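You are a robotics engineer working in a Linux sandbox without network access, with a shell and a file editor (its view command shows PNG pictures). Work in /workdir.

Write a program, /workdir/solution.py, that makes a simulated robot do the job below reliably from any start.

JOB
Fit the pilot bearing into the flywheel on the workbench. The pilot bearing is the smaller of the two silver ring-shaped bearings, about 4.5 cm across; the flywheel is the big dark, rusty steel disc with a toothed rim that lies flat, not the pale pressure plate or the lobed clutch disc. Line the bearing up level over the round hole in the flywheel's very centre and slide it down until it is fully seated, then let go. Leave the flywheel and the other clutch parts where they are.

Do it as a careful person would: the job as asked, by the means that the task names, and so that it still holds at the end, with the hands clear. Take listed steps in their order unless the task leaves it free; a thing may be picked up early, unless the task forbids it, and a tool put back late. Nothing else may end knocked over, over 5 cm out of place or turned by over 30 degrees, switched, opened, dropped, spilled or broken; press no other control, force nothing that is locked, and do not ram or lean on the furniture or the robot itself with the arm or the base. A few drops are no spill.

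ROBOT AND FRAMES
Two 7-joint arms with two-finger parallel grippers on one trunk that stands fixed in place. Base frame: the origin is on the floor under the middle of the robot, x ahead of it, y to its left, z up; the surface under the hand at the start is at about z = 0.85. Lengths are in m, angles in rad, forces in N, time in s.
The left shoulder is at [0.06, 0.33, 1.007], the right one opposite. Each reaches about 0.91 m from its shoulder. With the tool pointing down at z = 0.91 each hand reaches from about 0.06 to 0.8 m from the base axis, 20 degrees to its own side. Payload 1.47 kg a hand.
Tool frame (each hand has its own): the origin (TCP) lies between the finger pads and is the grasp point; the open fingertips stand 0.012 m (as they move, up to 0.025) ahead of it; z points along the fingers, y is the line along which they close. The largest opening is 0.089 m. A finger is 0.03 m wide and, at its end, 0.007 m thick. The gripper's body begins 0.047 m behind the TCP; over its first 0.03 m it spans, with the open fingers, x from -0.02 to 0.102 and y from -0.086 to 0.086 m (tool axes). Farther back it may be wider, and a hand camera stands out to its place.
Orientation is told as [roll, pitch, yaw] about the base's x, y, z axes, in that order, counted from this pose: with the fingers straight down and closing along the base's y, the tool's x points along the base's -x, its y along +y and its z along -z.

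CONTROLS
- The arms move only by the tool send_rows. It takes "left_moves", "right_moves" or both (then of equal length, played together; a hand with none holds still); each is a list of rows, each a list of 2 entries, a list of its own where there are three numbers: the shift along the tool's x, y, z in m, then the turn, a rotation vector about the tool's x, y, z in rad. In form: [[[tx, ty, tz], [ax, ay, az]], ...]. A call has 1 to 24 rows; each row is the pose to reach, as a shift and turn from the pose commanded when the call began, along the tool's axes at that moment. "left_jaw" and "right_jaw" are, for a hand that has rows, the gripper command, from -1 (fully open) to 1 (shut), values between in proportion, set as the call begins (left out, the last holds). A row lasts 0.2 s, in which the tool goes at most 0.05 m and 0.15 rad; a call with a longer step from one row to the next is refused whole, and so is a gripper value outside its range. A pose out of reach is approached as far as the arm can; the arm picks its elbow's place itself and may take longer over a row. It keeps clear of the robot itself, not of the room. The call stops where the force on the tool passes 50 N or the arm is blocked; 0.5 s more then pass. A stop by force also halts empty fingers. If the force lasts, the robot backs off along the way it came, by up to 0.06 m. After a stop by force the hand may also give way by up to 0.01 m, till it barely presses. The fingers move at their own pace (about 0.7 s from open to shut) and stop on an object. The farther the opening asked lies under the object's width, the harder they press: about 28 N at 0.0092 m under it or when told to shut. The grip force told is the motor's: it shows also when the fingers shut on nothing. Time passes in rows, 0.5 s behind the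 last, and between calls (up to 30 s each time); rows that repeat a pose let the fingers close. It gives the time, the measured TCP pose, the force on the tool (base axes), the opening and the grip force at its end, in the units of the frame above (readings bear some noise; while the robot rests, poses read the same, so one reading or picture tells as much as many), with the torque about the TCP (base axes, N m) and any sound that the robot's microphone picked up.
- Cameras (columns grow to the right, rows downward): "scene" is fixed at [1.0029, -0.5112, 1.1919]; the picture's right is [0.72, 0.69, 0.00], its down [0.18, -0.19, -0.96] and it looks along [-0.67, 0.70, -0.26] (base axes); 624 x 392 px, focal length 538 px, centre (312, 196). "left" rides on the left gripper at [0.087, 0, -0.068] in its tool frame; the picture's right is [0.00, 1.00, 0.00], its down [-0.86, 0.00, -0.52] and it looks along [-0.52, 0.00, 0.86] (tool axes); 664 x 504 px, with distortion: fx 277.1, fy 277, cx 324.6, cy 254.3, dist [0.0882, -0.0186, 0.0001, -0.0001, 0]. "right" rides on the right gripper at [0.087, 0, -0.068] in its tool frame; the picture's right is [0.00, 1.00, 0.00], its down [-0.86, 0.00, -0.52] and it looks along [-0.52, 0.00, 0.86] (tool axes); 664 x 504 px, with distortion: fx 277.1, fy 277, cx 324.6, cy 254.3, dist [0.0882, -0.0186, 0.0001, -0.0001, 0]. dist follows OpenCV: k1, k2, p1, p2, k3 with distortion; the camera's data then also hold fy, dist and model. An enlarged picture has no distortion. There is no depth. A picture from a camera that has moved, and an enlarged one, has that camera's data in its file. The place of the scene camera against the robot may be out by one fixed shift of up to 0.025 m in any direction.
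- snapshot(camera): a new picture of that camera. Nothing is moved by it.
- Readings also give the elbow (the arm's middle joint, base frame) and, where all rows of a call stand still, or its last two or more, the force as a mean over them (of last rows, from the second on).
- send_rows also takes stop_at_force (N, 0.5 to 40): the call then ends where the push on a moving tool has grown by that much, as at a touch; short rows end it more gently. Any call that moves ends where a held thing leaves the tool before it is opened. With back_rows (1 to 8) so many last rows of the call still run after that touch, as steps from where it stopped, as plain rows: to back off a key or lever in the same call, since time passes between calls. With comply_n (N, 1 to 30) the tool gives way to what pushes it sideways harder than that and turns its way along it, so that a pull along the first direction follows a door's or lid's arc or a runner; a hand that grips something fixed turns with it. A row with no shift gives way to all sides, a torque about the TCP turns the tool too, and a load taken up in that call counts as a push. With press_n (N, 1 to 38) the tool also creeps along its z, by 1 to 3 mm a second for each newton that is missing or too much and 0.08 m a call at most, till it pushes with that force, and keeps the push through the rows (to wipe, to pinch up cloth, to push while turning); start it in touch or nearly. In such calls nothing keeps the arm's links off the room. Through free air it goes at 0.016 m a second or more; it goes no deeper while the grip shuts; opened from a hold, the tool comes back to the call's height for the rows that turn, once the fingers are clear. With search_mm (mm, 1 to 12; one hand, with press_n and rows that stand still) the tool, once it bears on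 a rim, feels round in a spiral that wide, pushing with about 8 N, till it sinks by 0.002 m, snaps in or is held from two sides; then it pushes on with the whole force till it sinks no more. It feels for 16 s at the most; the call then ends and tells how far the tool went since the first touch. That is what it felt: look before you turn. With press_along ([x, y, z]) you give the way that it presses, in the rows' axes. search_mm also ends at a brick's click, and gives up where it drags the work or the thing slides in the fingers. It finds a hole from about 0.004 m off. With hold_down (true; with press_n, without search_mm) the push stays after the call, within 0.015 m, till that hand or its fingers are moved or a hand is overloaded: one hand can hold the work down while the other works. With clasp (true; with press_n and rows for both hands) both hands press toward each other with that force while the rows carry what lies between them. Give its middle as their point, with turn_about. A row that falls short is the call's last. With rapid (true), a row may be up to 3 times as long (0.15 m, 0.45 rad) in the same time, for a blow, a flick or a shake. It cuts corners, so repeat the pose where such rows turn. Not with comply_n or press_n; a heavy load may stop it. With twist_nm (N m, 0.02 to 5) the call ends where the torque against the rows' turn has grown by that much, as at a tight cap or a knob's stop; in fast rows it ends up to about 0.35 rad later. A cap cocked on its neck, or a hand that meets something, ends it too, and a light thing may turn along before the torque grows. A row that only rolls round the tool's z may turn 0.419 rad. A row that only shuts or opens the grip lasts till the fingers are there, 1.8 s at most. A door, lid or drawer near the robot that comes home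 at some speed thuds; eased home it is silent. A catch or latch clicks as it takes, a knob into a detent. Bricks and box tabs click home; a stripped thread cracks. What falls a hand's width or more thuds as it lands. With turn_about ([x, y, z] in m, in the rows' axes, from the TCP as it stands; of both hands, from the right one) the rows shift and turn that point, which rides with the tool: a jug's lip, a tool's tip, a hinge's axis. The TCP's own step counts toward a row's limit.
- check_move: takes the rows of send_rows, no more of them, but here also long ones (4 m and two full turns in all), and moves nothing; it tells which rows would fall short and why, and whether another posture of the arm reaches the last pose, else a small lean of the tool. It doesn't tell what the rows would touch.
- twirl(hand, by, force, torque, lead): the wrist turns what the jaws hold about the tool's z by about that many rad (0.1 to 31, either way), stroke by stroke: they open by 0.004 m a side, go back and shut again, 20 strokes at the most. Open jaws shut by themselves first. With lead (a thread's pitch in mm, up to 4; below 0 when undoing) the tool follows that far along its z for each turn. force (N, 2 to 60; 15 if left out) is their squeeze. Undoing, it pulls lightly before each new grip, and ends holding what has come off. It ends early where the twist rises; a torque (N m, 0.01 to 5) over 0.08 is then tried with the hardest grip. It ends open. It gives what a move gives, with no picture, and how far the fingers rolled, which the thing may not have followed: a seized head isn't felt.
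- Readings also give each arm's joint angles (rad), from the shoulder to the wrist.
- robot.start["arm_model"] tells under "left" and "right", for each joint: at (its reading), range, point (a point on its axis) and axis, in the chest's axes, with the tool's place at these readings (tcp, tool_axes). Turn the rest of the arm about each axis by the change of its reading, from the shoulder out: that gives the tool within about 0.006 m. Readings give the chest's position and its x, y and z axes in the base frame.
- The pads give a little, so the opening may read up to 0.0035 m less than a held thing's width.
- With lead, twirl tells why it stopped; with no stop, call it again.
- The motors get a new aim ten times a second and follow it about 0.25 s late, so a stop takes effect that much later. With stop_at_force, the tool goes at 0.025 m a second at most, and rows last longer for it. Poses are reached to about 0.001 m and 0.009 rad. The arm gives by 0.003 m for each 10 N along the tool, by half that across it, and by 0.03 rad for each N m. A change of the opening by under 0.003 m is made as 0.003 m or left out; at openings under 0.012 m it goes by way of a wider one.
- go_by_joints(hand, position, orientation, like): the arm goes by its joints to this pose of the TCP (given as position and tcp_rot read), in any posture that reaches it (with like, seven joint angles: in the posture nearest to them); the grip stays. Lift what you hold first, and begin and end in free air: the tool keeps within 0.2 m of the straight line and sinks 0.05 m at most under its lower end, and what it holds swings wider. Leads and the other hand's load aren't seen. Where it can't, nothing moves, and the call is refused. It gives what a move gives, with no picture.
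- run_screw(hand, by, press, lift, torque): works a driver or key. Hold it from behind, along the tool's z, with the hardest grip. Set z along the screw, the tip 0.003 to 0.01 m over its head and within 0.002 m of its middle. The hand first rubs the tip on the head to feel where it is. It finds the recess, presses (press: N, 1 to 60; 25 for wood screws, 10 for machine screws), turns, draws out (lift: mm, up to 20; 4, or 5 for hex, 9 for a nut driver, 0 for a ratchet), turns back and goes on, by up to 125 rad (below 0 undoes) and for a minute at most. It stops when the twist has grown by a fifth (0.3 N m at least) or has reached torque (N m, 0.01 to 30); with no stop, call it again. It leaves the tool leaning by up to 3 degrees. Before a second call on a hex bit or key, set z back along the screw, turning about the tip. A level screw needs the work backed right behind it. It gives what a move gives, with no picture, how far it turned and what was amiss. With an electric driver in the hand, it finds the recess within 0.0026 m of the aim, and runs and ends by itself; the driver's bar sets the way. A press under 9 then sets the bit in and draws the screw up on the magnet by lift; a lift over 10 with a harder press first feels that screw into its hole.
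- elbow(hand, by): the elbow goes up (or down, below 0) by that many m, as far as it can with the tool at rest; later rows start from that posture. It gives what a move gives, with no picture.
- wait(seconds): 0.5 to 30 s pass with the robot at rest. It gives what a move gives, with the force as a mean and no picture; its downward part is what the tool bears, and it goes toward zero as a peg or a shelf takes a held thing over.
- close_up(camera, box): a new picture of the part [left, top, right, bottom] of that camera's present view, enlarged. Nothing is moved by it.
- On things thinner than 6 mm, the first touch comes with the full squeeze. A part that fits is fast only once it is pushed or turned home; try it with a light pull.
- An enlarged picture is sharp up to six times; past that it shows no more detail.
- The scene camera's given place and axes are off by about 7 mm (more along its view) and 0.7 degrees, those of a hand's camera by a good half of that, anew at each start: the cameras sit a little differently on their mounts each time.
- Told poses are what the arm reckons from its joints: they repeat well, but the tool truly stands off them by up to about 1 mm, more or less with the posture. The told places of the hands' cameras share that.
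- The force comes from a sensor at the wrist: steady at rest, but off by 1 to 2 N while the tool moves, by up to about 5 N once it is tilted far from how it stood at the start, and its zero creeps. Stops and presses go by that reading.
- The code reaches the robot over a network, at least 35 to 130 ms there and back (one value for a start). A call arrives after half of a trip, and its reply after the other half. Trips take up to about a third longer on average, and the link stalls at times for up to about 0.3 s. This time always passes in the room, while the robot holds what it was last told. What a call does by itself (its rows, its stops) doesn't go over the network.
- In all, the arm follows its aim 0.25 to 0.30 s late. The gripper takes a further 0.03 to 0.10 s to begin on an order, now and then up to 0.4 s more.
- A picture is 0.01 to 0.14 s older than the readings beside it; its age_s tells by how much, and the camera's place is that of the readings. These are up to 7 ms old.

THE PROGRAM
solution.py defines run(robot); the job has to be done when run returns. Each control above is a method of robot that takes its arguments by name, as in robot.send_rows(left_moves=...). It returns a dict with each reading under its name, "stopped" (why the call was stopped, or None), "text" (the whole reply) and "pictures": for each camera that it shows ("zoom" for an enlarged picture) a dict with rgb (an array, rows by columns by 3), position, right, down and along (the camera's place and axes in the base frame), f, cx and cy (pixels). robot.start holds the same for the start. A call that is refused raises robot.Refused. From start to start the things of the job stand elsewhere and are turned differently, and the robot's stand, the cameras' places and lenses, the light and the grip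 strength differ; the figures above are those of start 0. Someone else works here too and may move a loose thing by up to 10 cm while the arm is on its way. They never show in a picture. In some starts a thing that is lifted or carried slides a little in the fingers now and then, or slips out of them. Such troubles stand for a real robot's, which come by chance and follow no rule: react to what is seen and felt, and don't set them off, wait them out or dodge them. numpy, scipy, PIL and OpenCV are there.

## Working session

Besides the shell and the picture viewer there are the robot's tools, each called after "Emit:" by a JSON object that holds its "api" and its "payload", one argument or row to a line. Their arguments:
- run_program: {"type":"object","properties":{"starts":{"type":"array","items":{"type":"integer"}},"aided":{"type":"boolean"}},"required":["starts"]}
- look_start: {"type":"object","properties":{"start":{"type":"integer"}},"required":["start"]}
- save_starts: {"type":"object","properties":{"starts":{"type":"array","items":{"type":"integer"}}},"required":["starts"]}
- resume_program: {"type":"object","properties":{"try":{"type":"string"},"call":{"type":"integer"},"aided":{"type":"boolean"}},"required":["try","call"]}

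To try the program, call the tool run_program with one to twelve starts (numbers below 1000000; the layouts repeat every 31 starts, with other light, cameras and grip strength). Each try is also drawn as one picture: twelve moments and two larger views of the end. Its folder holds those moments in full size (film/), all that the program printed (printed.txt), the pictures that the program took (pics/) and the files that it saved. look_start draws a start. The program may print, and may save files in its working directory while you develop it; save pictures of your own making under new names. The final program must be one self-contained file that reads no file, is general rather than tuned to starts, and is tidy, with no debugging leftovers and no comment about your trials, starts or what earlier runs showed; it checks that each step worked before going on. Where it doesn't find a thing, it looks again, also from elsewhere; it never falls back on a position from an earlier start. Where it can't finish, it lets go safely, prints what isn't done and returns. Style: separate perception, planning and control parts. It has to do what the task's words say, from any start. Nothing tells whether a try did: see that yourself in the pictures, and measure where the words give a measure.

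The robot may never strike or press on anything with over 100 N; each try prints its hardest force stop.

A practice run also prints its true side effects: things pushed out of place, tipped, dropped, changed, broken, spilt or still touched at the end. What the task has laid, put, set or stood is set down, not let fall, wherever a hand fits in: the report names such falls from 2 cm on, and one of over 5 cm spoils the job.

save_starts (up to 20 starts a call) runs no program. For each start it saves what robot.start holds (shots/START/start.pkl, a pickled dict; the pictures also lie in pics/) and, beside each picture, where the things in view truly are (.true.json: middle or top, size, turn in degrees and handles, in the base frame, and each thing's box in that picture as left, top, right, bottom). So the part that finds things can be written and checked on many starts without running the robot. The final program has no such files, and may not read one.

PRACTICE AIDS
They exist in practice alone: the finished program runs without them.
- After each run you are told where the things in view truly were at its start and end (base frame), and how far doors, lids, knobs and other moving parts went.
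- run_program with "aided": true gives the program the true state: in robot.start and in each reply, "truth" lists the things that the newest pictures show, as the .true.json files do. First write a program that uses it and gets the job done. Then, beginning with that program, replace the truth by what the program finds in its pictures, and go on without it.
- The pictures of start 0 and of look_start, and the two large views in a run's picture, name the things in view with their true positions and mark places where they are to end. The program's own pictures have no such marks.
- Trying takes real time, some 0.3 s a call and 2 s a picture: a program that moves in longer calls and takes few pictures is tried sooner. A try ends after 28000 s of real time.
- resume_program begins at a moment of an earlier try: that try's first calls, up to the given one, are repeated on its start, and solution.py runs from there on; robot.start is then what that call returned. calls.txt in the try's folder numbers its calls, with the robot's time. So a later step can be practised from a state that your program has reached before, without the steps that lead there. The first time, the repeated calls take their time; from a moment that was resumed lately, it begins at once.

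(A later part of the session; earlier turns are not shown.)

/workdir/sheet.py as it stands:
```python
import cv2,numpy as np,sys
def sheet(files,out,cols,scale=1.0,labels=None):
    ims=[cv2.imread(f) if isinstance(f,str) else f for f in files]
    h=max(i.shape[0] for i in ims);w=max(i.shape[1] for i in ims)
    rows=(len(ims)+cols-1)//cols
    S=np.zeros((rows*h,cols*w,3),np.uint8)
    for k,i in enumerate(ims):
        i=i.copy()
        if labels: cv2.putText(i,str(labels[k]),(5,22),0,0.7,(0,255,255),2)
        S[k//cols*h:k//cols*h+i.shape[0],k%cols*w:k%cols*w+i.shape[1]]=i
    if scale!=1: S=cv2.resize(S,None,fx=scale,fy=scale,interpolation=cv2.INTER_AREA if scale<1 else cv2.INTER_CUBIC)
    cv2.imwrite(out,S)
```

View /workdir/v/a.png

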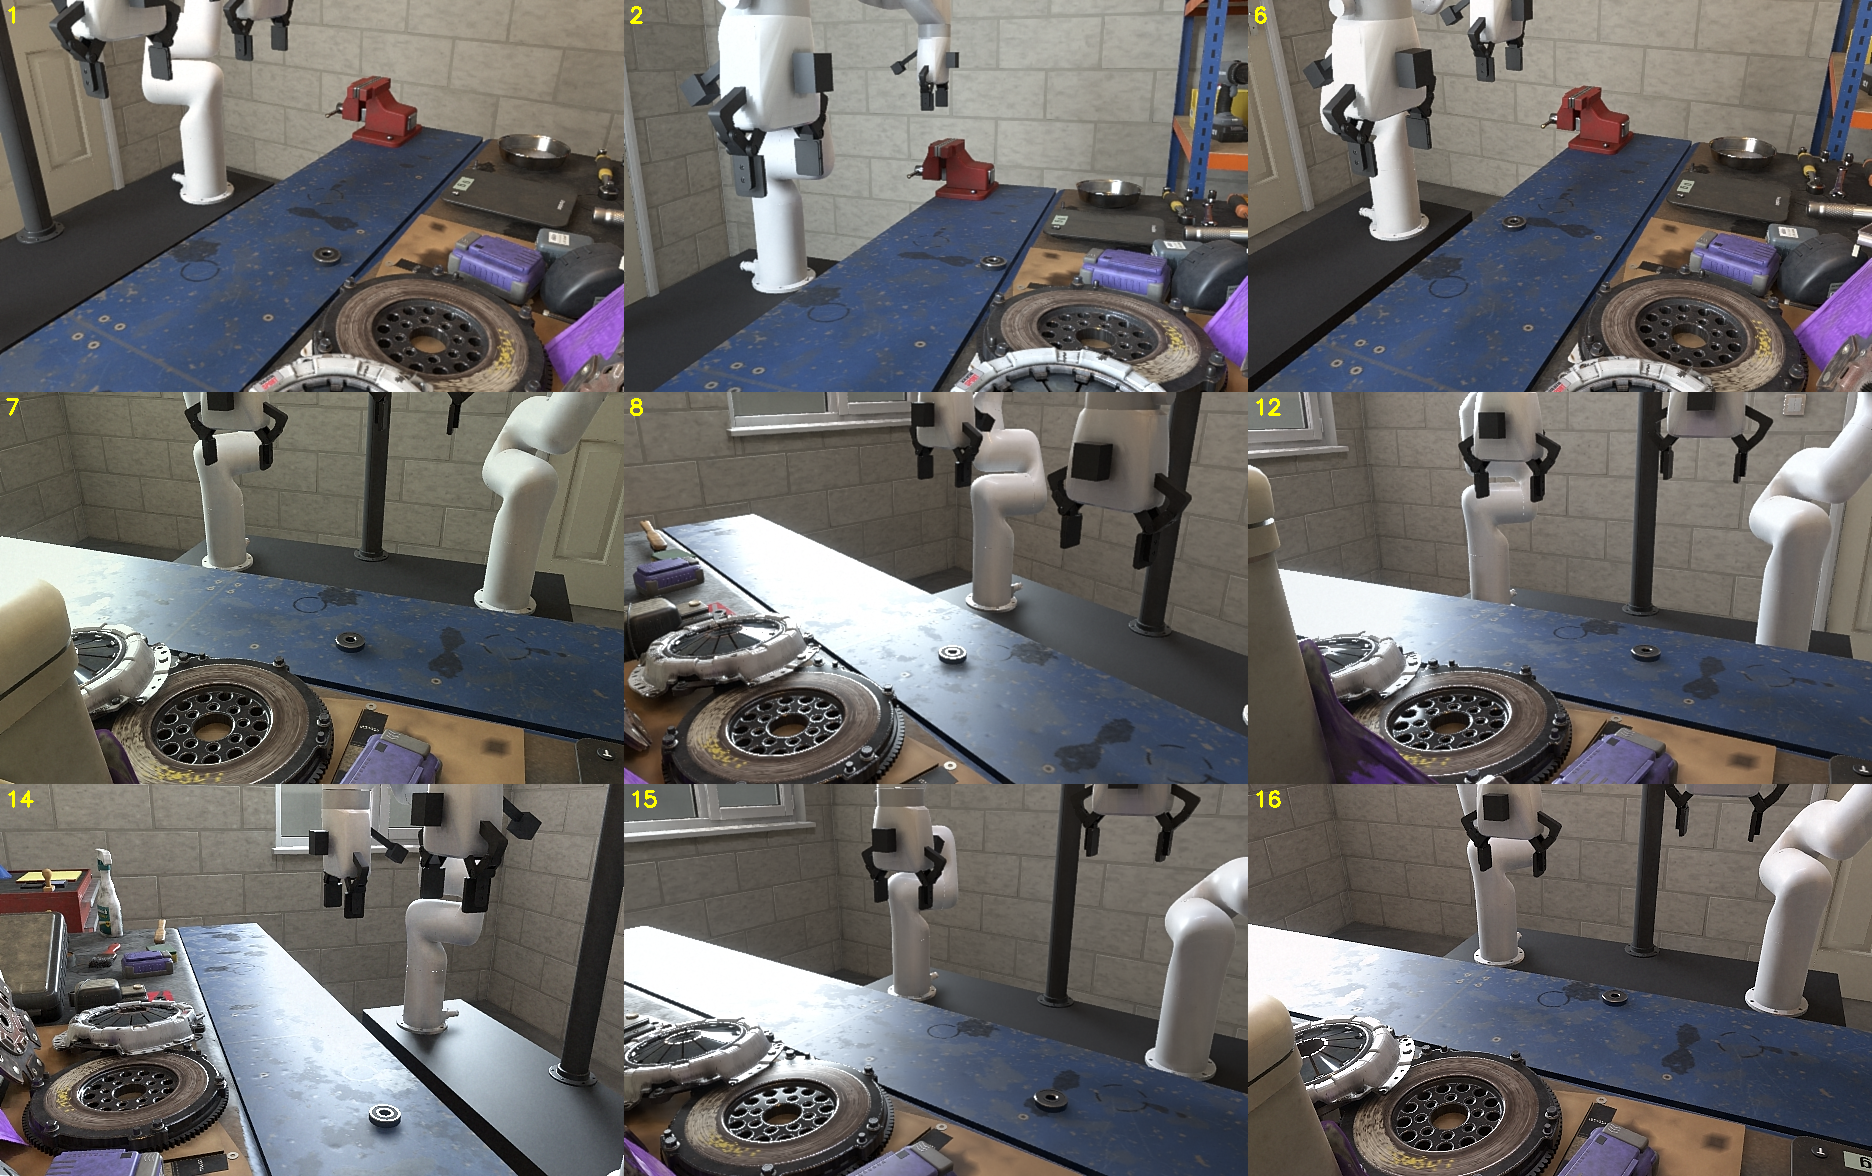

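View /workdir/v/b.png

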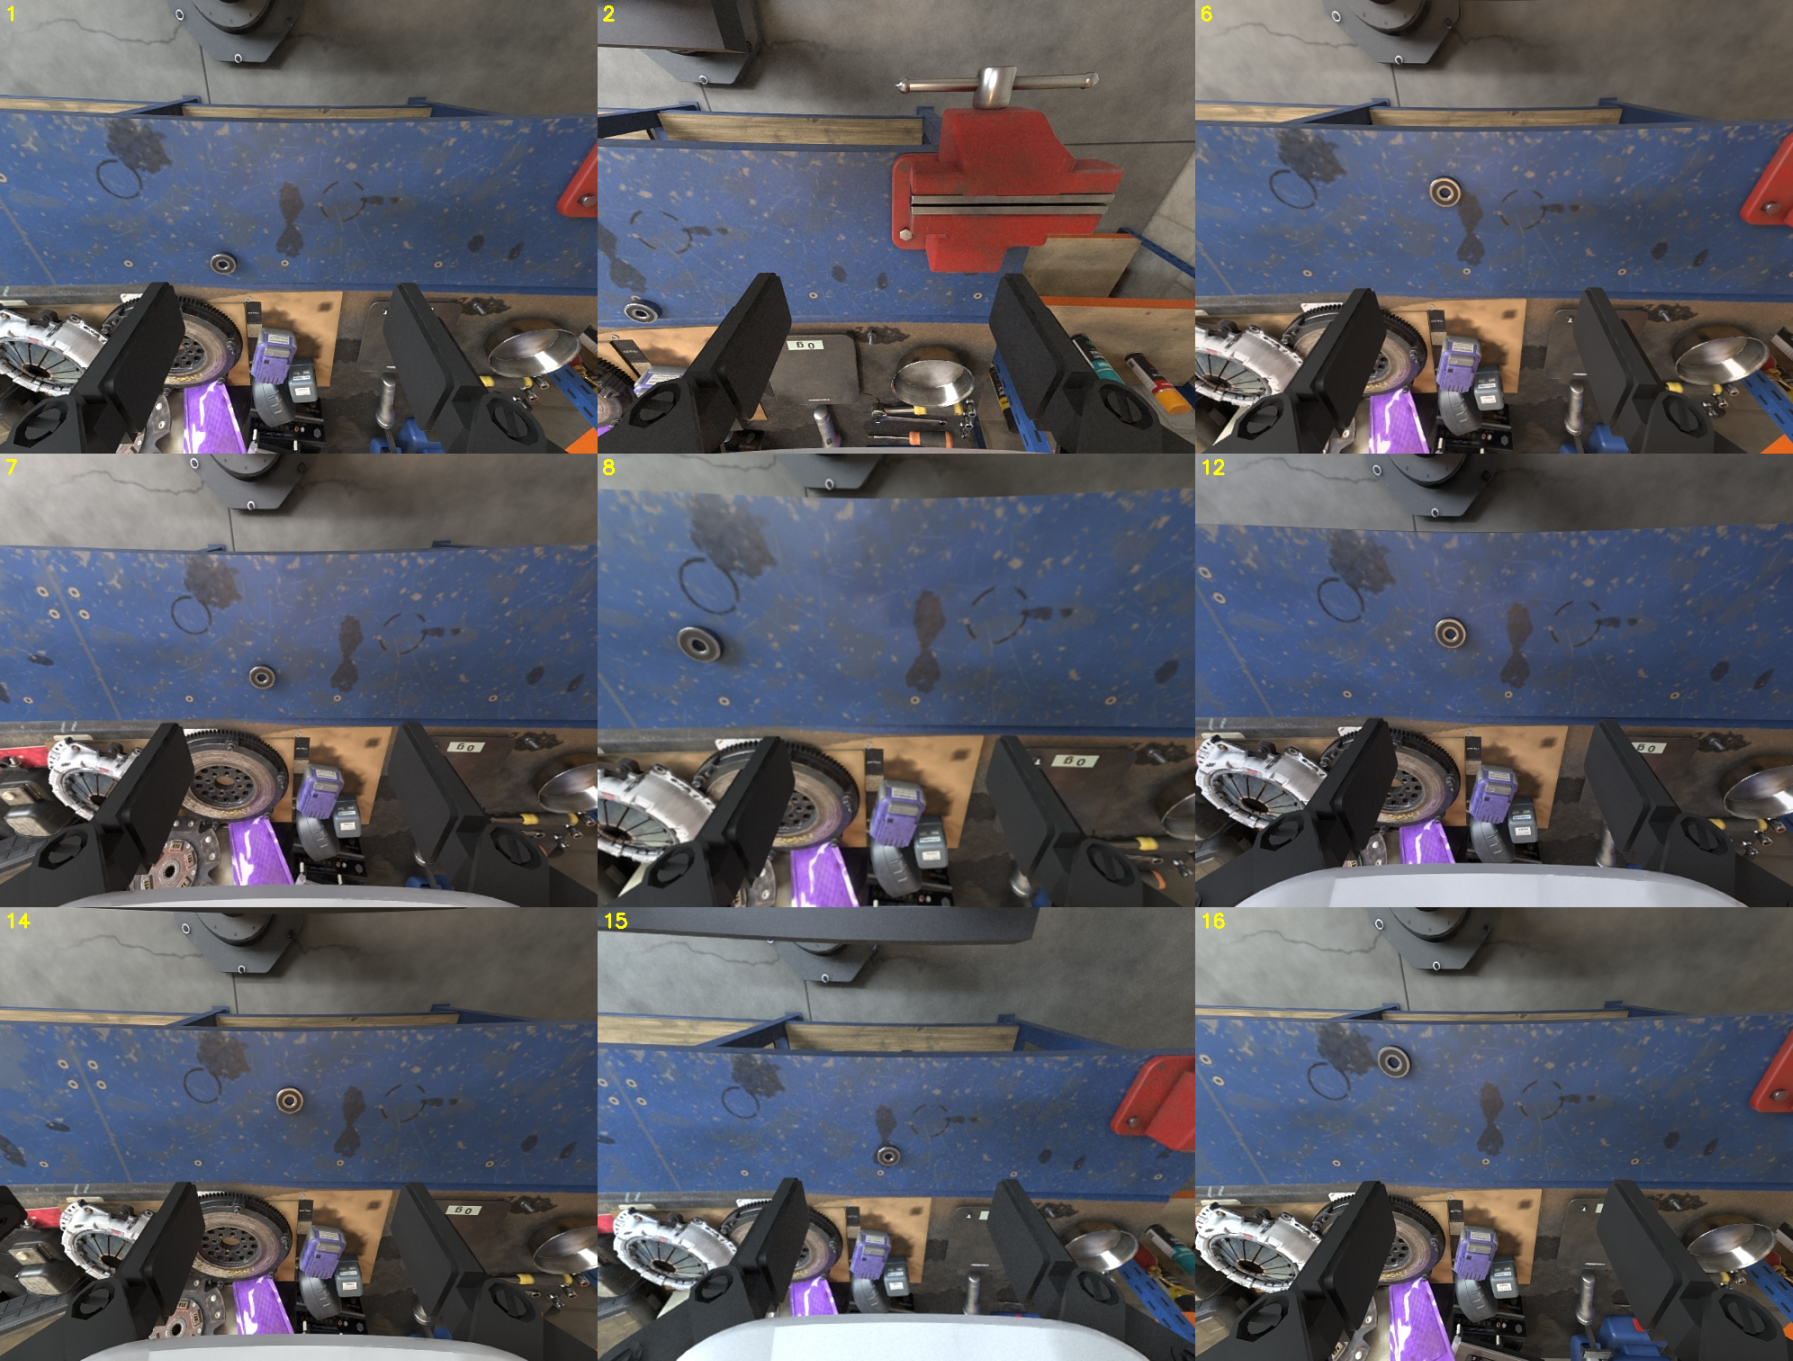

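```bash
cd /workdir; cat > kin.py <<'E'
import pickle,numpy as np
from scipy.spatial.transform import Rotation as Rot
from scipy.optimize import least_squares
st=pickle.load(open('shots/0/start.pkl','rb'))
def fk(m,q,chest=np.array([0,0,1.007])):
    R=np.eye(3);t=np.zeros(3);pts=[]
    for a,p,ax,qi in zip(m['at'],m['point'],m['axis'],q):
        p=np.array(p);ax=np.array(ax)/np.linalg.norm(ax)
        pts.append(R@p+t+chest)
        Ri=Rot.from_rotvec(ax*(qi-a)).as_matrix()
        t=t+R@(p-Ri@p);R=R@Ri
    return R@np.array(m['tcp'])+t+chest,R@np.array(m['tool_axes']).T,pts
def lean(head,tilt):
    return Rot.from_euler('z',head).as_matrix()@Rot.from_euler('y',-tilt).as_matrix()@np.diag([1.,-1,-1])
def ik(m,p,R,q0):
    lo,hi=np.array(m['range']).T
    def f(q):
        a,B,_=fk(m,q);return np.r_[a-p,0.3*Rot.from_matrix(B.T@R).as_rotvec(),1e-4*(q-q0)]
    r=least_squares(f,np.clip(q0,lo+1e-3,hi-1e-3),bounds=(lo,hi));return r.x,np.linalg.norm(r.fun[:6])
if __name__=='__main__':
    m=st['arm_model']['left']
    for p in [(0.691,0.054),(0.741,0.004),(0.791,0.054),(0.791,0.004)]:
        for tilt in (0,10,15,20,25,30,35):
            h=np.arctan2(p[1]-.33,p[0]-.06)
            out=[]
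            for z in (0.885,0.95):
                q,e=ik(m,np.array([*p,z]),lean(h,np.radians(tilt)),np.array([0.4,0.8,0,2.5,0,1.2,0]))
                out.append((np.round(q,2),round(e,4)))
            print(p,tilt,out)
E
python3 kin.py
```

```text
(0.691, 0.054) 0 [(array([ 0.41,  0.9 ,  0.  ,  0.94, -0.  ,  1.3 ,  0.  ]), np.float64(0.0)), (array([ 0.41,  0.93,  0.  ,  0.7 , -0.  ,  1.51,  0.  ]), np.float64(0.0))]
(0.691, 0.054) 10 [(array([ 0.41,  0.7 ,  0.  ,  1.32, -0.  ,  0.94,  0.  ]), np.float64(0.0)), (array([ 0.41,  0.66,  0.  ,  1.21, -0.  ,  1.1 ,  0.  ]), np.float64(0.0))]
(0.691, 0.054) 15 [(array([ 0.41,  0.64,  0.  ,  1.46, -0.  ,  0.78,  0.  ]), np.float64(0.0)), (array([ 0.41,  0.58,  0.  ,  1.37, -0.  ,  0.93,  0.  ]), np.float64(0.0))]
(0.691, 0.054) 20 [(array([ 0.41,  0.59,  0.  ,  1.58, -0.  ,  0.62,  0.  ]), np.float64(0.0)), (array([ 0.41,  0.52,  0.  ,  1.5 , -0.  ,  0.77,  0.  ]), np.float64(0.0))]
(0.691, 0.054) 25 [(array([ 0.41,  0.55,  0.  ,  1.69, -0.  ,  0.46,  0.  ]), np.float64(0.0)), (array([ 0.41,  0.47,  0.01,  1.62, -0.  ,  0.62,  0.  ]), np.float64(0.0))]
(0.691, 0.054) 30 [(array([ 0.41,  0.53,  0.  ,  1.78, -0.  ,  0.31,  0.  ]), np.float64(0.0)), (array([ 0.41,  0.44,  0.01,  1.72, -0.  ,  0.46,  0.  ]), np.float64(0.0))]
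(0.691, 0.054) 35 [(array([ 0.41,  0.52,  0.  ,  1.85, -0.01,  0.16,  0.  ]), np.float64(0.0)), (array([ 0.41,  0.41,  0.  ,  1.81, -0.  ,  0.31,  0.  ]), np.float64(0.0))]
(0.741, 0.004) 0 [(array([ 0.45,  1.22,  0.  ,  0.4 , -0.  ,  1.46,  0.  ]), np.float64(0.0317)), (array([ 0.45,  1.12,  0.  ,  0.4 , -0.  ,  1.53,  0.  ]), np.float64(0.0427))]
(0.741, 0.004) 10 [(array([ 0.44,  1.13,  0.01,  0.57, -0.01,  1.26,  0.  ]), np.float64(0.0)), (array([ 0.45,  1.13,  0.  ,  0.4 , -0.  ,  1.42,  0.  ]), np.float64(0.0088))]
(0.741, 0.004) 15 [(array([ 0.44,  0.94,  0.01,  0.94, -0.01,  0.99,  0.  ]), np.float64(0.0)), (array([ 0.44,  0.94,  0.01,  0.76, -0.01,  1.18,  0.  ]), np.float64(0.0))]
(0.741, 0.004) 20 [(array([ 0.44,  0.85,  0.01,  1.14, -0.01,  0.8 ,  0.01]), np.float64(0.0)), (array([ 0.44,  0.81,  0.01,  1.03, -0.01,  0.96,  0.  ]), np.float64(0.0))]
(0.741, 0.004) 25 [(array([ 0.44,  0.79,  0.01,  1.29, -0.01,  0.63,  0.01]), np.float64(0.0)), (array([ 0.44,  0.73,  0.01,  1.21, -0.01,  0.77,  0.01]), np.float64(0.0))]
(0.741, 0.004) 30 [(array([ 0.44,  0.75,  0.01,  1.41, -0.01,  0.46,  0.01]), np.float64(0.0)), (array([ 0.44,  0.67,  0.01,  1.35, -0.01,  0.6 ,  0.01]), np.float64(0.0))]
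(0.741, 0.004) 35 [(array([ 0.44,  0.72,  0.01,  1.51, -0.01,  0.3 ,  0.01]), np.float64(0.0)), (array([ 0.44,  0.63,  0.01,  1.46, -0.01,  0.44,  0.01]), np.float64(0.0))]
(0.791, 0.054) 0 [(array([ 0.36,  1.23,  0.  ,  0.4 , -0.  ,  1.41,  0.  ]), np.float64(0.0516)), (array([ 0.36,  1.14,  0.  ,  0.4 , -0.  ,  1.47,  0.  ]), np.float64(0.0621))]
(0.791, 0.054) 10 [(array([ 0.36,  1.24,  0.  ,  0.4 , -0.  ,  1.29,  0.  ]), np.float64(0.0183)), (array([ 0.36,  1.14,  0.  ,  0.4 , -0.  ,  1.36,  0.  ]), np.float64(0.0284))]
(0.791, 0.054) 15 [(array([ 0.36,  1.25,  0.  ,  0.4 , -0.  ,  1.23,  0.  ]), np.float64(0.002)), (array([ 0.36,  1.15,  0.  ,  0.4 , -0.  ,  1.3 ,  0.  ]), np.float64(0.0118))]
(0.791, 0.054) 20 [(array([ 0.36,  1.01, -0.01,  0.87,  0.01,  0.92, -0.  ]), np.float64(0.0)), (array([ 0.36,  1.01, -0.01,  0.67,  0.01,  1.11, -0.  ]), np.float64(0.0))]
(0.791, 0.054) 25 [(array([ 0.37,  0.91, -0.01,  1.08,  0.01,  0.72, -0.  ]), np.float64(0.0)), (array([ 0.37,  0.87, -0.01,  0.97,  0.01,  0.87, -0.  ]), np.float64(0.0))]
(0.791, 0.054) 30 [(array([ 0.37,  0.85, -0.01,  1.23,  0.01,  0.54, -0.01]), np.float64(0.0)), (array([ 0.37,  0.79, -0.01,  1.15,  0.01,  0.68, -0.  ]), np.float64(0.0))]
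(0.791, 0.054) 35 [(array([ 0.37,  0.82, -0.01,  1.34,  0.01,  0.37, -0.01]), np.float64(0.0)), (array([ 0.37,  0.74, -0.01,  1.29,  0.01,  0.51, -0.01]), np.float64(0.0))]
(0.791, 0.004) 0 [(array([ 0.42,  1.23,  0.  ,  0.4 , -0.  ,  1.37,  0.  ]), np.float64(0.066)), (array([ 0.42,  1.14,  0.  ,  0.4 , -0.  ,  1.43,  0.  ]), np.float64(0.0761))]
(0.791, 0.004) 10 [(array([ 0.42,  1.25,  0.  ,  0.4 , -0.  ,  1.25,  0.  ]), np.float64(0.033)), (array([ 0.42,  1.15,  0.  ,  0.4 , -0.  ,  1.32,  0.  ]), np.float64(0.0427))]
(0.791, 0.004) 15 [(array([ 0.42,  1.25,  0.  ,  0.4 , -0.  ,  1.19,  0.  ]), np.float64(0.0168)), (array([ 0.42,  1.16,  0.  ,  0.4 , -0.  ,  1.26,  0.  ]), np.float64(0.0263))]
(0.791, 0.004) 20 [(array([ 0.42,  1.26,  0.  ,  0.4 , -0.  ,  1.13,  0.  ]), np.float64(0.001)), (array([ 0.42,  1.17,  0.  ,  0.4 , -0.  ,  1.2 ,  0.  ]), np.float64(0.0101))]
(0.791, 0.004) 25 [(array([ 0.42,  1.03,  0.  ,  0.87, -0.  ,  0.81,  0.  ]), np.float64(0.0)), (array([ 0.42,  1.02,  0.  ,  0.7 , -0.  ,  0.99,  0.  ]), np.float64(0.0))]
(0.791, 0.004) 30 [(array([ 0.42,  0.95,  0.  ,  1.06, -0.  ,  0.61,  0.  ]), np.float64(0.0)), (array([ 0.42,  0.89,  0.  ,  0.97, -0.  ,  0.75,  0.  ]), np.float64(0.0))]
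(0.791, 0.004) 35 [(array([ 0.42,  0.9 ,  0.  ,  1.2 , -0.  ,  0.43,  0.  ]), np.float64(0.0)), (array([ 0.42,  0.82,  0.  ,  1.14, -0.  ,  0.57,  0.  ]), np.float64(0.0))]
```

```bash
cd /workdir; cat > base.py <<'E'
import numpy as np, cv2, pickle
from scipy.spatial.transform import Rotation as Rot
R0=np.diag([-1.,1,-1])
def lean(head,tilt):
    return Rot.from_euler('z',head).as_matrix()@Rot.from_euler('y',-tilt).as_matrix()@np.diag([1.,-1,-1])
class Arm:
    def __init__(s,robot,side):
        s.robot=robot;s.side=side;s.r=robot.start
    @property
    def p(s): return np.array(s.r[s.side+'_position'])
    @property
    def R(s): return Rot.from_euler('xyz',s.r[s.side+'_tcp_rot']).as_matrix()@R0
    def show(s,tag=''):
        r=s.r;k=s.side
        print(tag,'t',r['t'],r[k+'_position'],r[k+'_tcp_rot'],'F',r[k+'_contact_force'],'T',r[k+'_torque'],'op',r[k+'_opening'],r[k+'_gripper_force'],'q',r[k+'_joint angles'],r['stopped'],list(r.get('pictures',{})))
    def move(s,p,R=None,step=0.04,hold=0,jaw=None,**kw):
        p=np.array(p,float)
        R=s.R if R is None else R
        d=s.R.T@(p-s.p);w=Rot.from_matrix(s.R.T@R).as_rotvec()
        n=max(1,int(np.ceil(max(np.linalg.norm(d)/step,np.linalg.norm(w)/0.14))))
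        m=min(n,24-hold)
        rows=[[(d*k/n).tolist(),(w*k/n).tolist()] for k in range(1,m+1)]
        rows+=[rows[-1]]*hold
        a={s.side+'_moves':rows}
        if jaw is not None:a[s.side+'_jaw']=jaw
        s.r=s.robot.send_rows(**a,**kw)
        if m<n and not s.r['stopped']: return s.move(p,R,step,hold,jaw,**kw)
        return s.r
def truth(r,name):
    for t in r['truth']:
        if t['name']==name: return t
LOG=[]
def keep(tag,r):
    LOG.append((tag,r));pickle.dump(LOG,open('log.pkl','wb'))
E
cat > ex1.py <<'E'
def run(robot):
    st=robot.start
    b=np.array(truth(st,'pilot bearing')['centre']);f=np.array(truth(st,"flywheel's centre bore")['top'])
    side='left' if f[1]>0 else 'right';sg=1 if side=='left' else -1
    A=Arm(robot,side);O=Arm(robot,'right' if sg>0 else 'left')
    O.move([0.30,-sg*0.42,1.15]);O.show('other')
    print(O.r['text'])
    A.move([0.45,sg*0.15,1.05],lean(sg*np.radians(-100),0));A.show('half')
    h=np.arctan2(f[1]-sg*.33,f[0]-.06)
    T=np.radians(25)
    A.move([0.55,sg*0.12,1.02],lean(h,T));A.show('turned')
    u=np.array([np.cos(h),np.sin(h),0])
    A.move(f-0.06*u+[0,0,0.16],lean(h,T));A.show('over')
    keep('over',robot.snapshot(camera=side))
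    A.move(f-0.05*u+[0,0,0.08],lean(h,T));A.show('over2')
    keep('over2',robot.snapshot(camera=side))
    keep('zoom',robot.close_up(camera=side,box=[200,130,450,380]))
    A.move(f-0.05*u+[0,0,0.08],lean(h,T),jaw=1,hold=4);A.show('closed')
    keep('closed',robot.snapshot(camera=side))
    v=np.array([-u[1],u[0],0])
    # probe the bench, upright and leaning
    for tilt in (0,25):
        R=lean(0,np.radians(tilt))
        A.move([0.5,sg*0.2,0.95],R);A.move([0.5,sg*0.2,0.895],R);A.show('pre')
        A.move([0.5,sg*0.2,0.86],R,step=0.002,stop_at_force=4);A.show(f'bench {tilt}')
        print(A.r['text'])
        A.move([0.5,sg*0.2,0.95],R)
    R=lean(h,T)
    A.move(f+[0,0,0.1],R)
    for off in (0.0,0.035,0.1):
        P=f+off*v
        A.move([P[0],P[1],0.93],R);A.show('pre')
        A.move([P[0],P[1],0.875],R,step=0.003,stop_at_force=4);A.show(f'probe {off}')
        keep('probe',robot.snapshot(camera=side))
        A.move([P[0],P[1],0.94],R)
    A.move([0.55,sg*0.12,0.98],R,jaw=-1)
    hb=np.arctan2(b[1]-sg*.33,b[0]-.06)
    A.move(b+[0,0,0.06],lean(hb,T));A.show('over b')
    keep('b',robot.snapshot(camera=side))
    keep('zoom',robot.close_up(camera=side,box=[220,220,430,430]))
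E
cat base.py ex1.py > solution.py
```

```text
(no output)
```

Emit:
{"api": "run_program", "payload": {
  "starts": [0],
  "aided": true
}}

```text
start 0: the program ran to its end; ended at 55 s after 35 calls; force stops 0; side effects: none; picture: runs/003_start0/film.png
truly, at the start (base frame, m): pilot bearing middle [0.521, -0.124, 0.855], turned -13.0 degrees; flywheel's centre bore top [0.741, 0.054, 0.857], turned -90.0 degrees; cover bolt middle [0.62, 0.086, 0.884], turned -90.0 degrees; small washer middle [0.624, 0.21, 0.853], turned -90.0 degrees; plastic tag middle [0.63, 0.015, 0.851], turned -90.0 degrees; black card end middle [0.665, 0.218, 0.853], turned to 0.0 degrees (shut 0.0, open 150.0); plastic tag middle [0.631, -0.219, 0.851], turned -90.0 degrees; cover bolt middle [0.653, -0.034, 0.884], turned -90.0 degrees; cover bolt middle [0.709, 0.175, 0.884], turned -90.0 degrees; purple battery pack release button middle [0.723, 0.266, 0.895], slid to -0.0 (shut 0.0, open 0.003)
truly, at the end (base frame, m): pilot bearing middle [0.521, -0.124, 0.855], turned -13.0 degrees; flywheel's centre bore top [0.741, 0.054, 0.857], turned -90.0 degrees; plastic tag middle [0.631, -0.219, 0.851], turned -90.0 degrees; cover bolt middle [0.652, -0.034, 0.884], turned -90.0 degrees; plastic tag middle [0.63, 0.015, 0.851], turned -90.0 degrees; pressure plate middle [0.735, -0.161, 0.894], turned -90.0 degrees; cover bolt middle [0.62, 0.087, 0.884], turned -90.0 degrees; terminal clamp bolt middle [0.68, -0.338, 0.861], turned to -0.0 degrees (shut 0.0, open 720.0); cardboard sheet middle [0.775, -0.037, 0.855], turned -90.0 degrees; red box flap middle [0.677, -0.339, 0.851], turned -90.0 degrees; flywheel middle [0.741, 0.054, 0.875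], turned -90.0 degrees; battery terminal clamp middle [0.682, -0.358, 0.859], turned -98.0 degrees; round cream release button middle [0.724, -0.336, 0.9], slid to -0.0 (shut 0.0, open 0.004); dusty battery pack middle [0.775, -0.326, 0.884], turned -85.0 degrees; oily cardboard middle [0.765, 0.075, 0.851], turned -90.0 degrees; cover bolt middle [0.708, 0.175, 0.884], turned -90.0 degrees
truly, parts that move: black card end turns from 0 (shut) to 150 (open) degrees: 0 at the start, 0 to 0 on the way, 0 at the end; purple battery pack release button slides from 0 (shut) to 3 (open) mm: -0 at the start, -0 to -0 on the way, -0 at the end; black card end turns from 0 (shut) to 150 (open) degrees: 0 at the start, 0 to 0 on the way, 0 at the end; black card end turns from 0 (shut) to 150 (open) degrees: 0 at the start, 0 to 0 on the way, 0 at the end; parts scale tare button slides from 0 (shut) to 2 (open) mm: -0 at the start, -0 to -0 on the way, -0 at the end; black card end turns from 0 (shut) to 150 (open) degrees: 0 at the start, 0 to 0 on the way, 0 at the end; black card end turns from 0 (shut) to 150 (open) degrees: 0 at the start, 0 to 0 on the way, 0 at the end; terminal clamp bolt turns from 0 (shut) to 720 (open) degrees: -0 at the start, -0 to -0 on the way, -0 at the end
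torque: [0.02, -0.01, 0.0]
left_opening: 0.0
left_gripper_force: 22.4
left_joint angles: [0.559, -0.093, -0.29, 2.576, -0.524, 0.267, 0.745]
left_elbow: [0.0879, 0.331, 1.303]
right_position: [0.2995, -0.42, 1.1503]
right_tcp_rot: [0.0, 0.0, 0.0]
right_contact_force: [0.2, 0.1, 0.1]
right_torque: [-0.01, 0.02, 0.0]
right_opening: 0.0887
right_gripper_force: 0.1
right_joint angles: [0.937, -1.011, -0.559, 2.051, -0.51, 1.974, -2.74]
right_elbow: [-0.0508, -0.5271, 1.2001]
left joints allow a turn about the tool's z of: [3.84, -2.269]
chest position: [-0.0001, -0.0, 1.0071]
chest axes: [[1.0, 0.0, 0.0], [0.0, 1.0, 0.0], [0.0, 0.0, 1.0]]
stopped in row 10 (left hand): the force on the tool changed by as much as was asked; the commanded pose now lies on the row's line, as far along as the tool got
pre t 30.5 [0.7414, 0.0534, 0.9301] [-0.002, 0.433, 2.754] F [-0.3, 0.1, -0.2] T [-0.02, -0.04, -0.01] op 0.0 22.9 q [0.482, 0.667, -0.131, 1.37, 0.119, 0.679, -0.066] None []
probe 0.0 t 34.2 [0.7415, 0.0542, 0.8919] [-0.002, 0.433, 2.754] F [-0.9, 0.2, 0.9] T [0.01, -0.02, 0.01] op 0.0 22.2 q [0.475, 0.707, -0.119, 1.414, 0.126, 0.593, -0.073] stopped in row 15 (left hand): the force on the tool changed by as much as was asked; the commanded pose now lies on the row's line, as far along as the tool got []
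pre t 37.8 [0.7539, 0.085, 0.93] [-0.002, 0.437, 2.756] F [0.4, 0.1, 0.0] T [-0.01, 0.05, -0.02] op 0.0 23.0 q [0.415, 0.667, -0.11, 1.37, 0.134, 0.675, -0.129] None []
probe 0.035 t 40.9 [0.7537, 0.0852, 0.903] [-0.002, 0.438, 2.756] F [0.4, 0.2, 0.9] T [-0.05, -0.04, -0.01] op 0.0 22.2 q [0.412, 0.693, -0.101, 1.405, 0.14, 0.613, -0.134] stopped in row 12 (left hand): the force on the tool changed by as much as was asked; the commanded pose now lies on the row's line, as far along as the tool got []
pre t 44.7 [0.7788, 0.1463, 0.9324] [0.009, 0.44, 2.763] F [-0.3, -0.1, 0.1] T [0.03, -0.03, 0.01] op 0.0 22.9 q [0.288, 0.689, -0.073, 1.323, 0.176, 0.703, -0.25] None []
probe 0.1 t 47.0 [0.7792, 0.1462, 0.9139] [0.009, 0.438, 2.763] F [0.2, 0.0, 0.8] T [0.01, 0.0, 0.0] op 0.0 23.1 q [0.286, 0.709, -0.068, 1.342, 0.178, 0.665, -0.253] stopped in row 8 (left hand): the force on the tool changed by as much as was asked; the commanded pose now lies on the row's line, as far along as the tool got []
over b t 54.3 [0.5199, -0.1232, 0.9164] [0.0, 0.433, 2.365] F [0.1, 0.0, 0.3] T [0.02, 0.02, 0.0] op 0.0887 0.1 q [0.665, 0.379, 0.12, 1.862, -0.089, 0.471, 0.061] None []
```

```bash
cd /workdir; ls runs/003_start0 runs/003_start0/*/; cat runs/003_start0/printed.txt | cut -c1-260 | head -60; cat runs/003_start0/calls.txt | cut -c1-200
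```

```text
runs/003_start0:
calls.txt
film
film.png
log.pkl
pics
printed.txt
solution.py

runs/003_start0/film/:
00_0s.png
01_8s.png
02_13s.png
03_19s.png
04_25s.png
05_30s.png
06_30s.png
07_36s.png
08_43s.png
09_49s.png
10_54s.png
11_55s.png

runs/003_start0/pics/:
000_left.json
000_left.png
000_right.json
000_right.png
000_scene.json
000_scene.png
006_left.json
006_left.png
008_left.json
008_left.png
009_zoom.json
009_zoom.png
011_left.json
011_left.png
027_left.json
027_left.png
032_left.json
032_left.png
037_left.json
037_left.png
043_left.json
043_left.png
044_zoom.json
044_zoom.png
other t 2.1 [0.2994, -0.4201, 1.1506] [0.004, -0.002, 0.0] F [-0.3, 0.5, 0.3] T [-0.06, -0.04, -0.01] op 0.0887 0.1 q [0.937, -1.014, -0.559, 2.051, -0.51, 1.972, -2.742] None []
t: 2.1
left_position: [0.3619, 0.1501, 1.1197]
left_tcp_rot: [0.0, 0.0, 0.0]
left_contact_force: [0.0, 0.4, 0.0]
left_torque: [-0.04, 0.0, 0.01]
left_opening: 0.0887
left_gripper_force: 0.0
left_joint angles: [1.15, -0.469, -0.449, 1.997, -0.197, 1.573, -2.398]
left_elbow: [0.0441, 0.422, 1.2899]
right_position: [0.2994, -0.4201, 1.1506]
right_tcp_rot: [0.004, -0.002, 0.0]
right_contact_force: [-0.3, 0.5, 0.3]
right_torque: [-0.06, -0.04, -0.01]
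right_opening: 0.0887
right_gripper_force: 0.1
right_joint angles: [0.937, -1.014, -0.559, 2.051, -0.51, 1.972, -2.742]
right_elbow: [-0.051, -0.528, 1.2]
right joints allow a turn about the tool's z of: [6.283, -1.222]
chest position: [-0.0002, 0.0001, 1.0071]
chest axes: [[1.0, -0.0001, 0.0], [0.0001, 1.0, -0.0001], [0.0, 0.0001, 1.0]]
half t 4.8 [0.4499, 0.1495, 1.05] [0.004, 0.0, 1.396] F [0.0, 0.2, 0.6] T [-0.02, -0.02, -0.02] op 0.0887 0.0 q [0.885, -0.182, -0.412, 1.979, -0.073, 1.333, -1.25] None []
turned t 7.6 [0.5499, 0.1205, 1.02] [0.005, 0.439, 2.761] F [-0.3, -0.1, 0.0] T [0.02, -0.05, 0.0] op 0.0887 0.0 q [0.712, -0.115, -0.298, 2.171, -0.068, 0.642, 0.073] None []
over t 9.2 [0.686, 0.0762, 1.017] [-0.005, 0.438, 2.752] F [0.0, 0.0, 0.2] T [-0.01, 0.0, 0.01] op 0.0887 0.1 q [0.677, 0.389, -0.351, 1.573, 0.187, 0.768, -0.113] None []
over2 t 10.7 [0.6943, 0.073, 0.9375] [-0.003, 0.438, 2.754] F [0.1, 0.4, 0.7] T [-0.03, 0.05, -0.03] op 0.0887 0.1 q [0.646, 0.489, -0.305, 1.655, 0.237, 0.588, -0.15] None []
closed t 12.6 [0.6938, 0.0727, 0.9371] [0.002, 0.436, 2.756] F [-0.2, -0.1, 0.5] T [0.03, 0.0, 0.02] op 0.0 22.5 q [0.641, 0.489, -0.302, 1.653, 0.243, 0.592, -0.154] None []
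pre t 15.6 [0.5003, 0.2002, 0.8943] [-0.002, -0.004, -3.14] F [-0.2, 0.0, 0.0] T [-0.01, -0.02, -0.01] op 0.0 23.4 q [0.705, 0.063, -0.422, 2.194, 0.031, 0.895, 0.265] None []
bench 0 t 19.0 [0.5, 0.1996, 0.8744] [0.0, -0.002, -3.14] F [0.0, 0.2, 0.4] T [-0.02, 0.0, -0.01] op 0.0 22.4 q [0.698, 0.096, -0.417, 2.22, 0.052, 0.836, 0.251] stopped in row 13 (left hand): the force on the tool changed by as much as was asked; the commande
t: 19.0
left_position: [0.5, 0.1996, 0.8744]
left_tcp_rot: [0.0, -0.002, -3.14]
left_contact_force: [0.0, 0.2, 0.4]
left_torque: [-0.02, 0.0, -0.01]
left_opening: 0.0
left_gripper_force: 22.4
left_joint angles: [0.698, 0.096, -0.417, 2.22, 0.052, 0.836, 0.251]
left_elbow: [0.132, 0.2982, 1.294]
right_position: [0.2995, -0.42, 1.1503]
right_tcp_rot: [0.0, 0.0, 0.0]
right_contact_force: [-0.2, 0.0, 0.0]
right_torque: [-0.01, -0.03, 0.0]
right_opening: 0.0887
right_gripper_force: 0.1
right_joint angles: [0.937, -1.011, -0.559, 2.051, -0.51, 1.974, -2.74]
right_elbow: [-0.0508, -0.5271, 1.2001]
left joints allow a turn about the tool's z of: [3.316, -2.793]
chest position: [-0.0001, -0.0, 1.0071]
chest axes: [[1.0, 0.0, 0.0], [0.0, 1.0, 0.0], [0.0, 0.0, 1.0]]
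stopped in row 13 (left hand): the force on the tool changed by as much as was asked; the commanded pose now lies on the row's line, as far along as the tool got
pre t 22.7 [0.4994, 0.1997, 0.8937] [0.003, 0.433, -3.14] F [-0.1, 0.2, -0.3] T [-0.03, -0.02, 0.0] op 0.0 22.9 q [0.574, -0.136, -0.291, 2.567, -0.496, 0.321, 0.719] None []
bench 25 t 25.3 [0.5004, 0.2007, 0.8785] [0.005, 0.433, -3.138] F [-0.2, 0.1, 0.5] T [0.02, -0.01, 0.0] op 0.0 22.4 q [0.559, -0.093, -0.29, 2.576, -0.524, 0.267, 0.745] stopped in row 10 (left hand): the force on the tool changed by as much as was asked; the 
t: 25.3
left_position: [0.5004, 0.2007, 0.8785]
left_tcp_rot: [0.005, 0.433, -3.138]
left_contact_force: [-0.2, 0.1, 0.5]
left_torque: [0.02, -0.01, 0.0]
left_opening: 0.0
left_gripper_force: 22.4
left_joint angles: [0.559, -0.093, -0.29, 2.576, -0.524, 0.267, 0.745]
left_elbow: [0.0879, 0.331, 1.303]
1 2.1 s send_rows
2 4.8 s send_rows
3 7.6 s send_rows
4 9.2 s send_rows
5 9.4 s snapshot
6 10.7 s send_rows
7 10.8 s snapshot
8 10.9 s close_up
9 12.6 s send_rows
10 12.7 s snapshot
11 14.6 s send_rows
12 15.6 s send_rows
13 19.0 s send_rows
14 20.1 s send_rows
15 21.6 s send_rows
16 22.7 s send_rows
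17 25.3 s send_rows
18 26.4 s send_rows
19 29.4 s send_rows
20 30.5 s send_rows
21 34.2 s send_rows
22 34.3 s snapshot
23 36.2 s send_rows
24 37.8 s send_rows
25 40.9 s send_rows
26 41.1 s snapshot
27 42.8 s send_rows
28 44.7 s send_rows
29 47.0 s send_rows
30 47.1 s snapshot
31 48.8 s send_rows
32 51.5 s send_rows
33 54.3 s send_rows
34 54.4 s snapshot
35 54.6 s close_up
```

View /workdir/runs/003_start0/film.png

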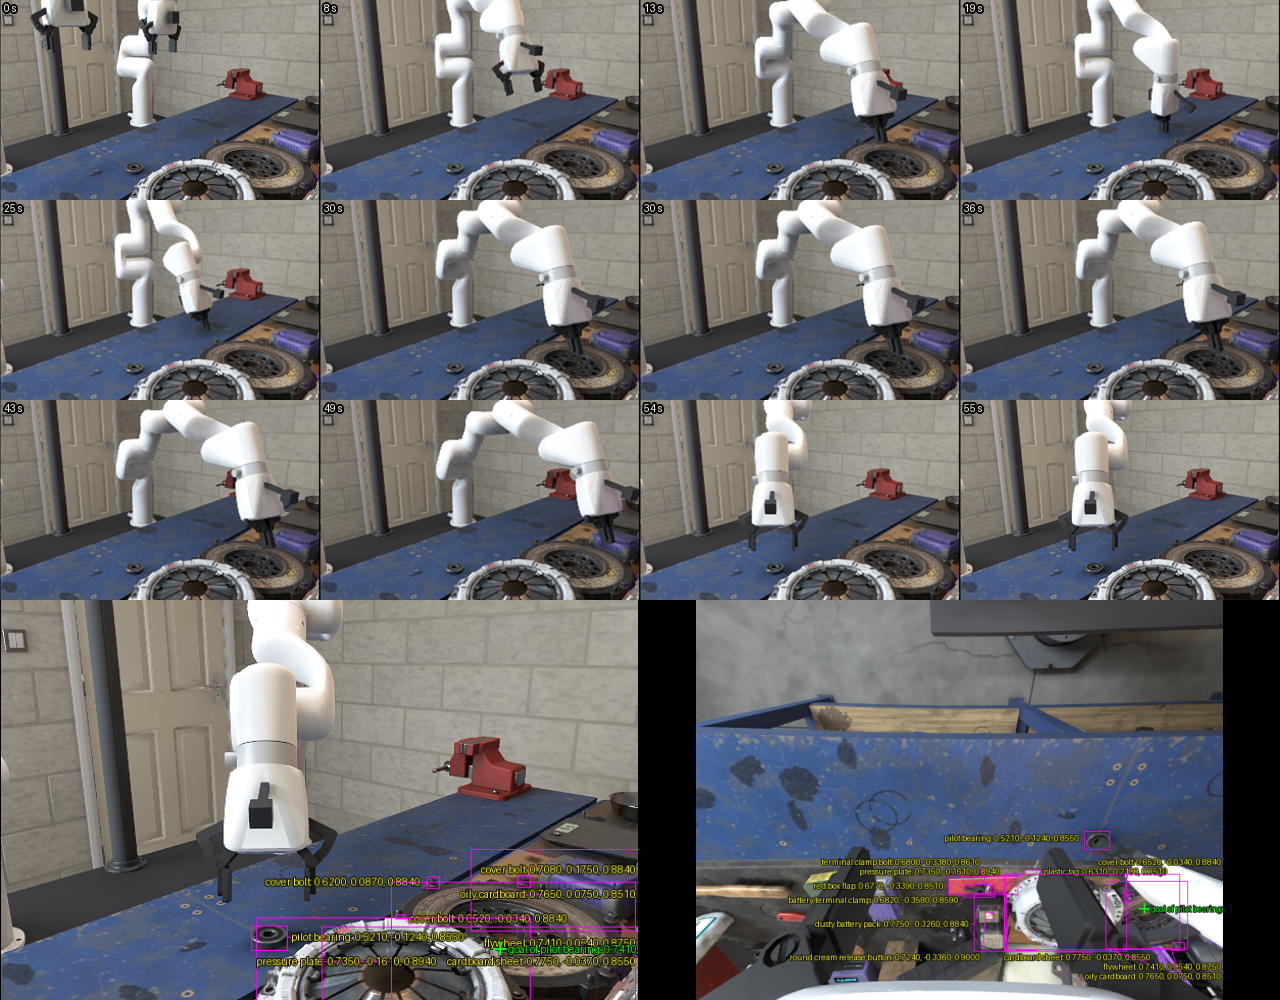

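```bash
cd /workdir; python3 -c "
from sheet import *
d='runs/003_start0/pics/'
n=['006_left','008_left','009_zoom','011_left','027_left','032_left','037_left','043_left','044_zoom']
sheet([d+k+'.png' for k in n],'v/a.png',3,labels=n)
print([cv2.imread(d+k+'.png').shape for k in n])
"; cat runs/003_start0/pics/009_zoom.json runs/003_start0/pics/008_left.json
```

```text
[(504, 664, 3), (504, 664, 3), (504, 664, 3), (504, 664, 3), (504, 664, 3), (504, 664, 3), (504, 664, 3), (504, 664, 3), (504, 664, 3)]
{"position": [0.7393, 0.0538, 1.0339], "right": [-0.3746, -0.9272, -0.0034], "down": [-0.922, 0.3721, 0.1064], "along": [-0.0974, 0.043, -0.9943], "f": 568.2, "cx": 331.1, "cy": 250.7, "age_s": 0.039}{"position": [0.7393, 0.0538, 1.0339], "right": [-0.3746, -0.9272, -0.0034], "down": [-0.9221, 0.3721, 0.1066], "along": [-0.0976, 0.0431, -0.9943], "f": 277.1, "cx": 324.6, "cy": 254.3, "fy": 277.0, "dist": [0.0882, -0.0186, 0.0001, -0.0001, 0], "model": "radial", "age_s": 0.052}
```

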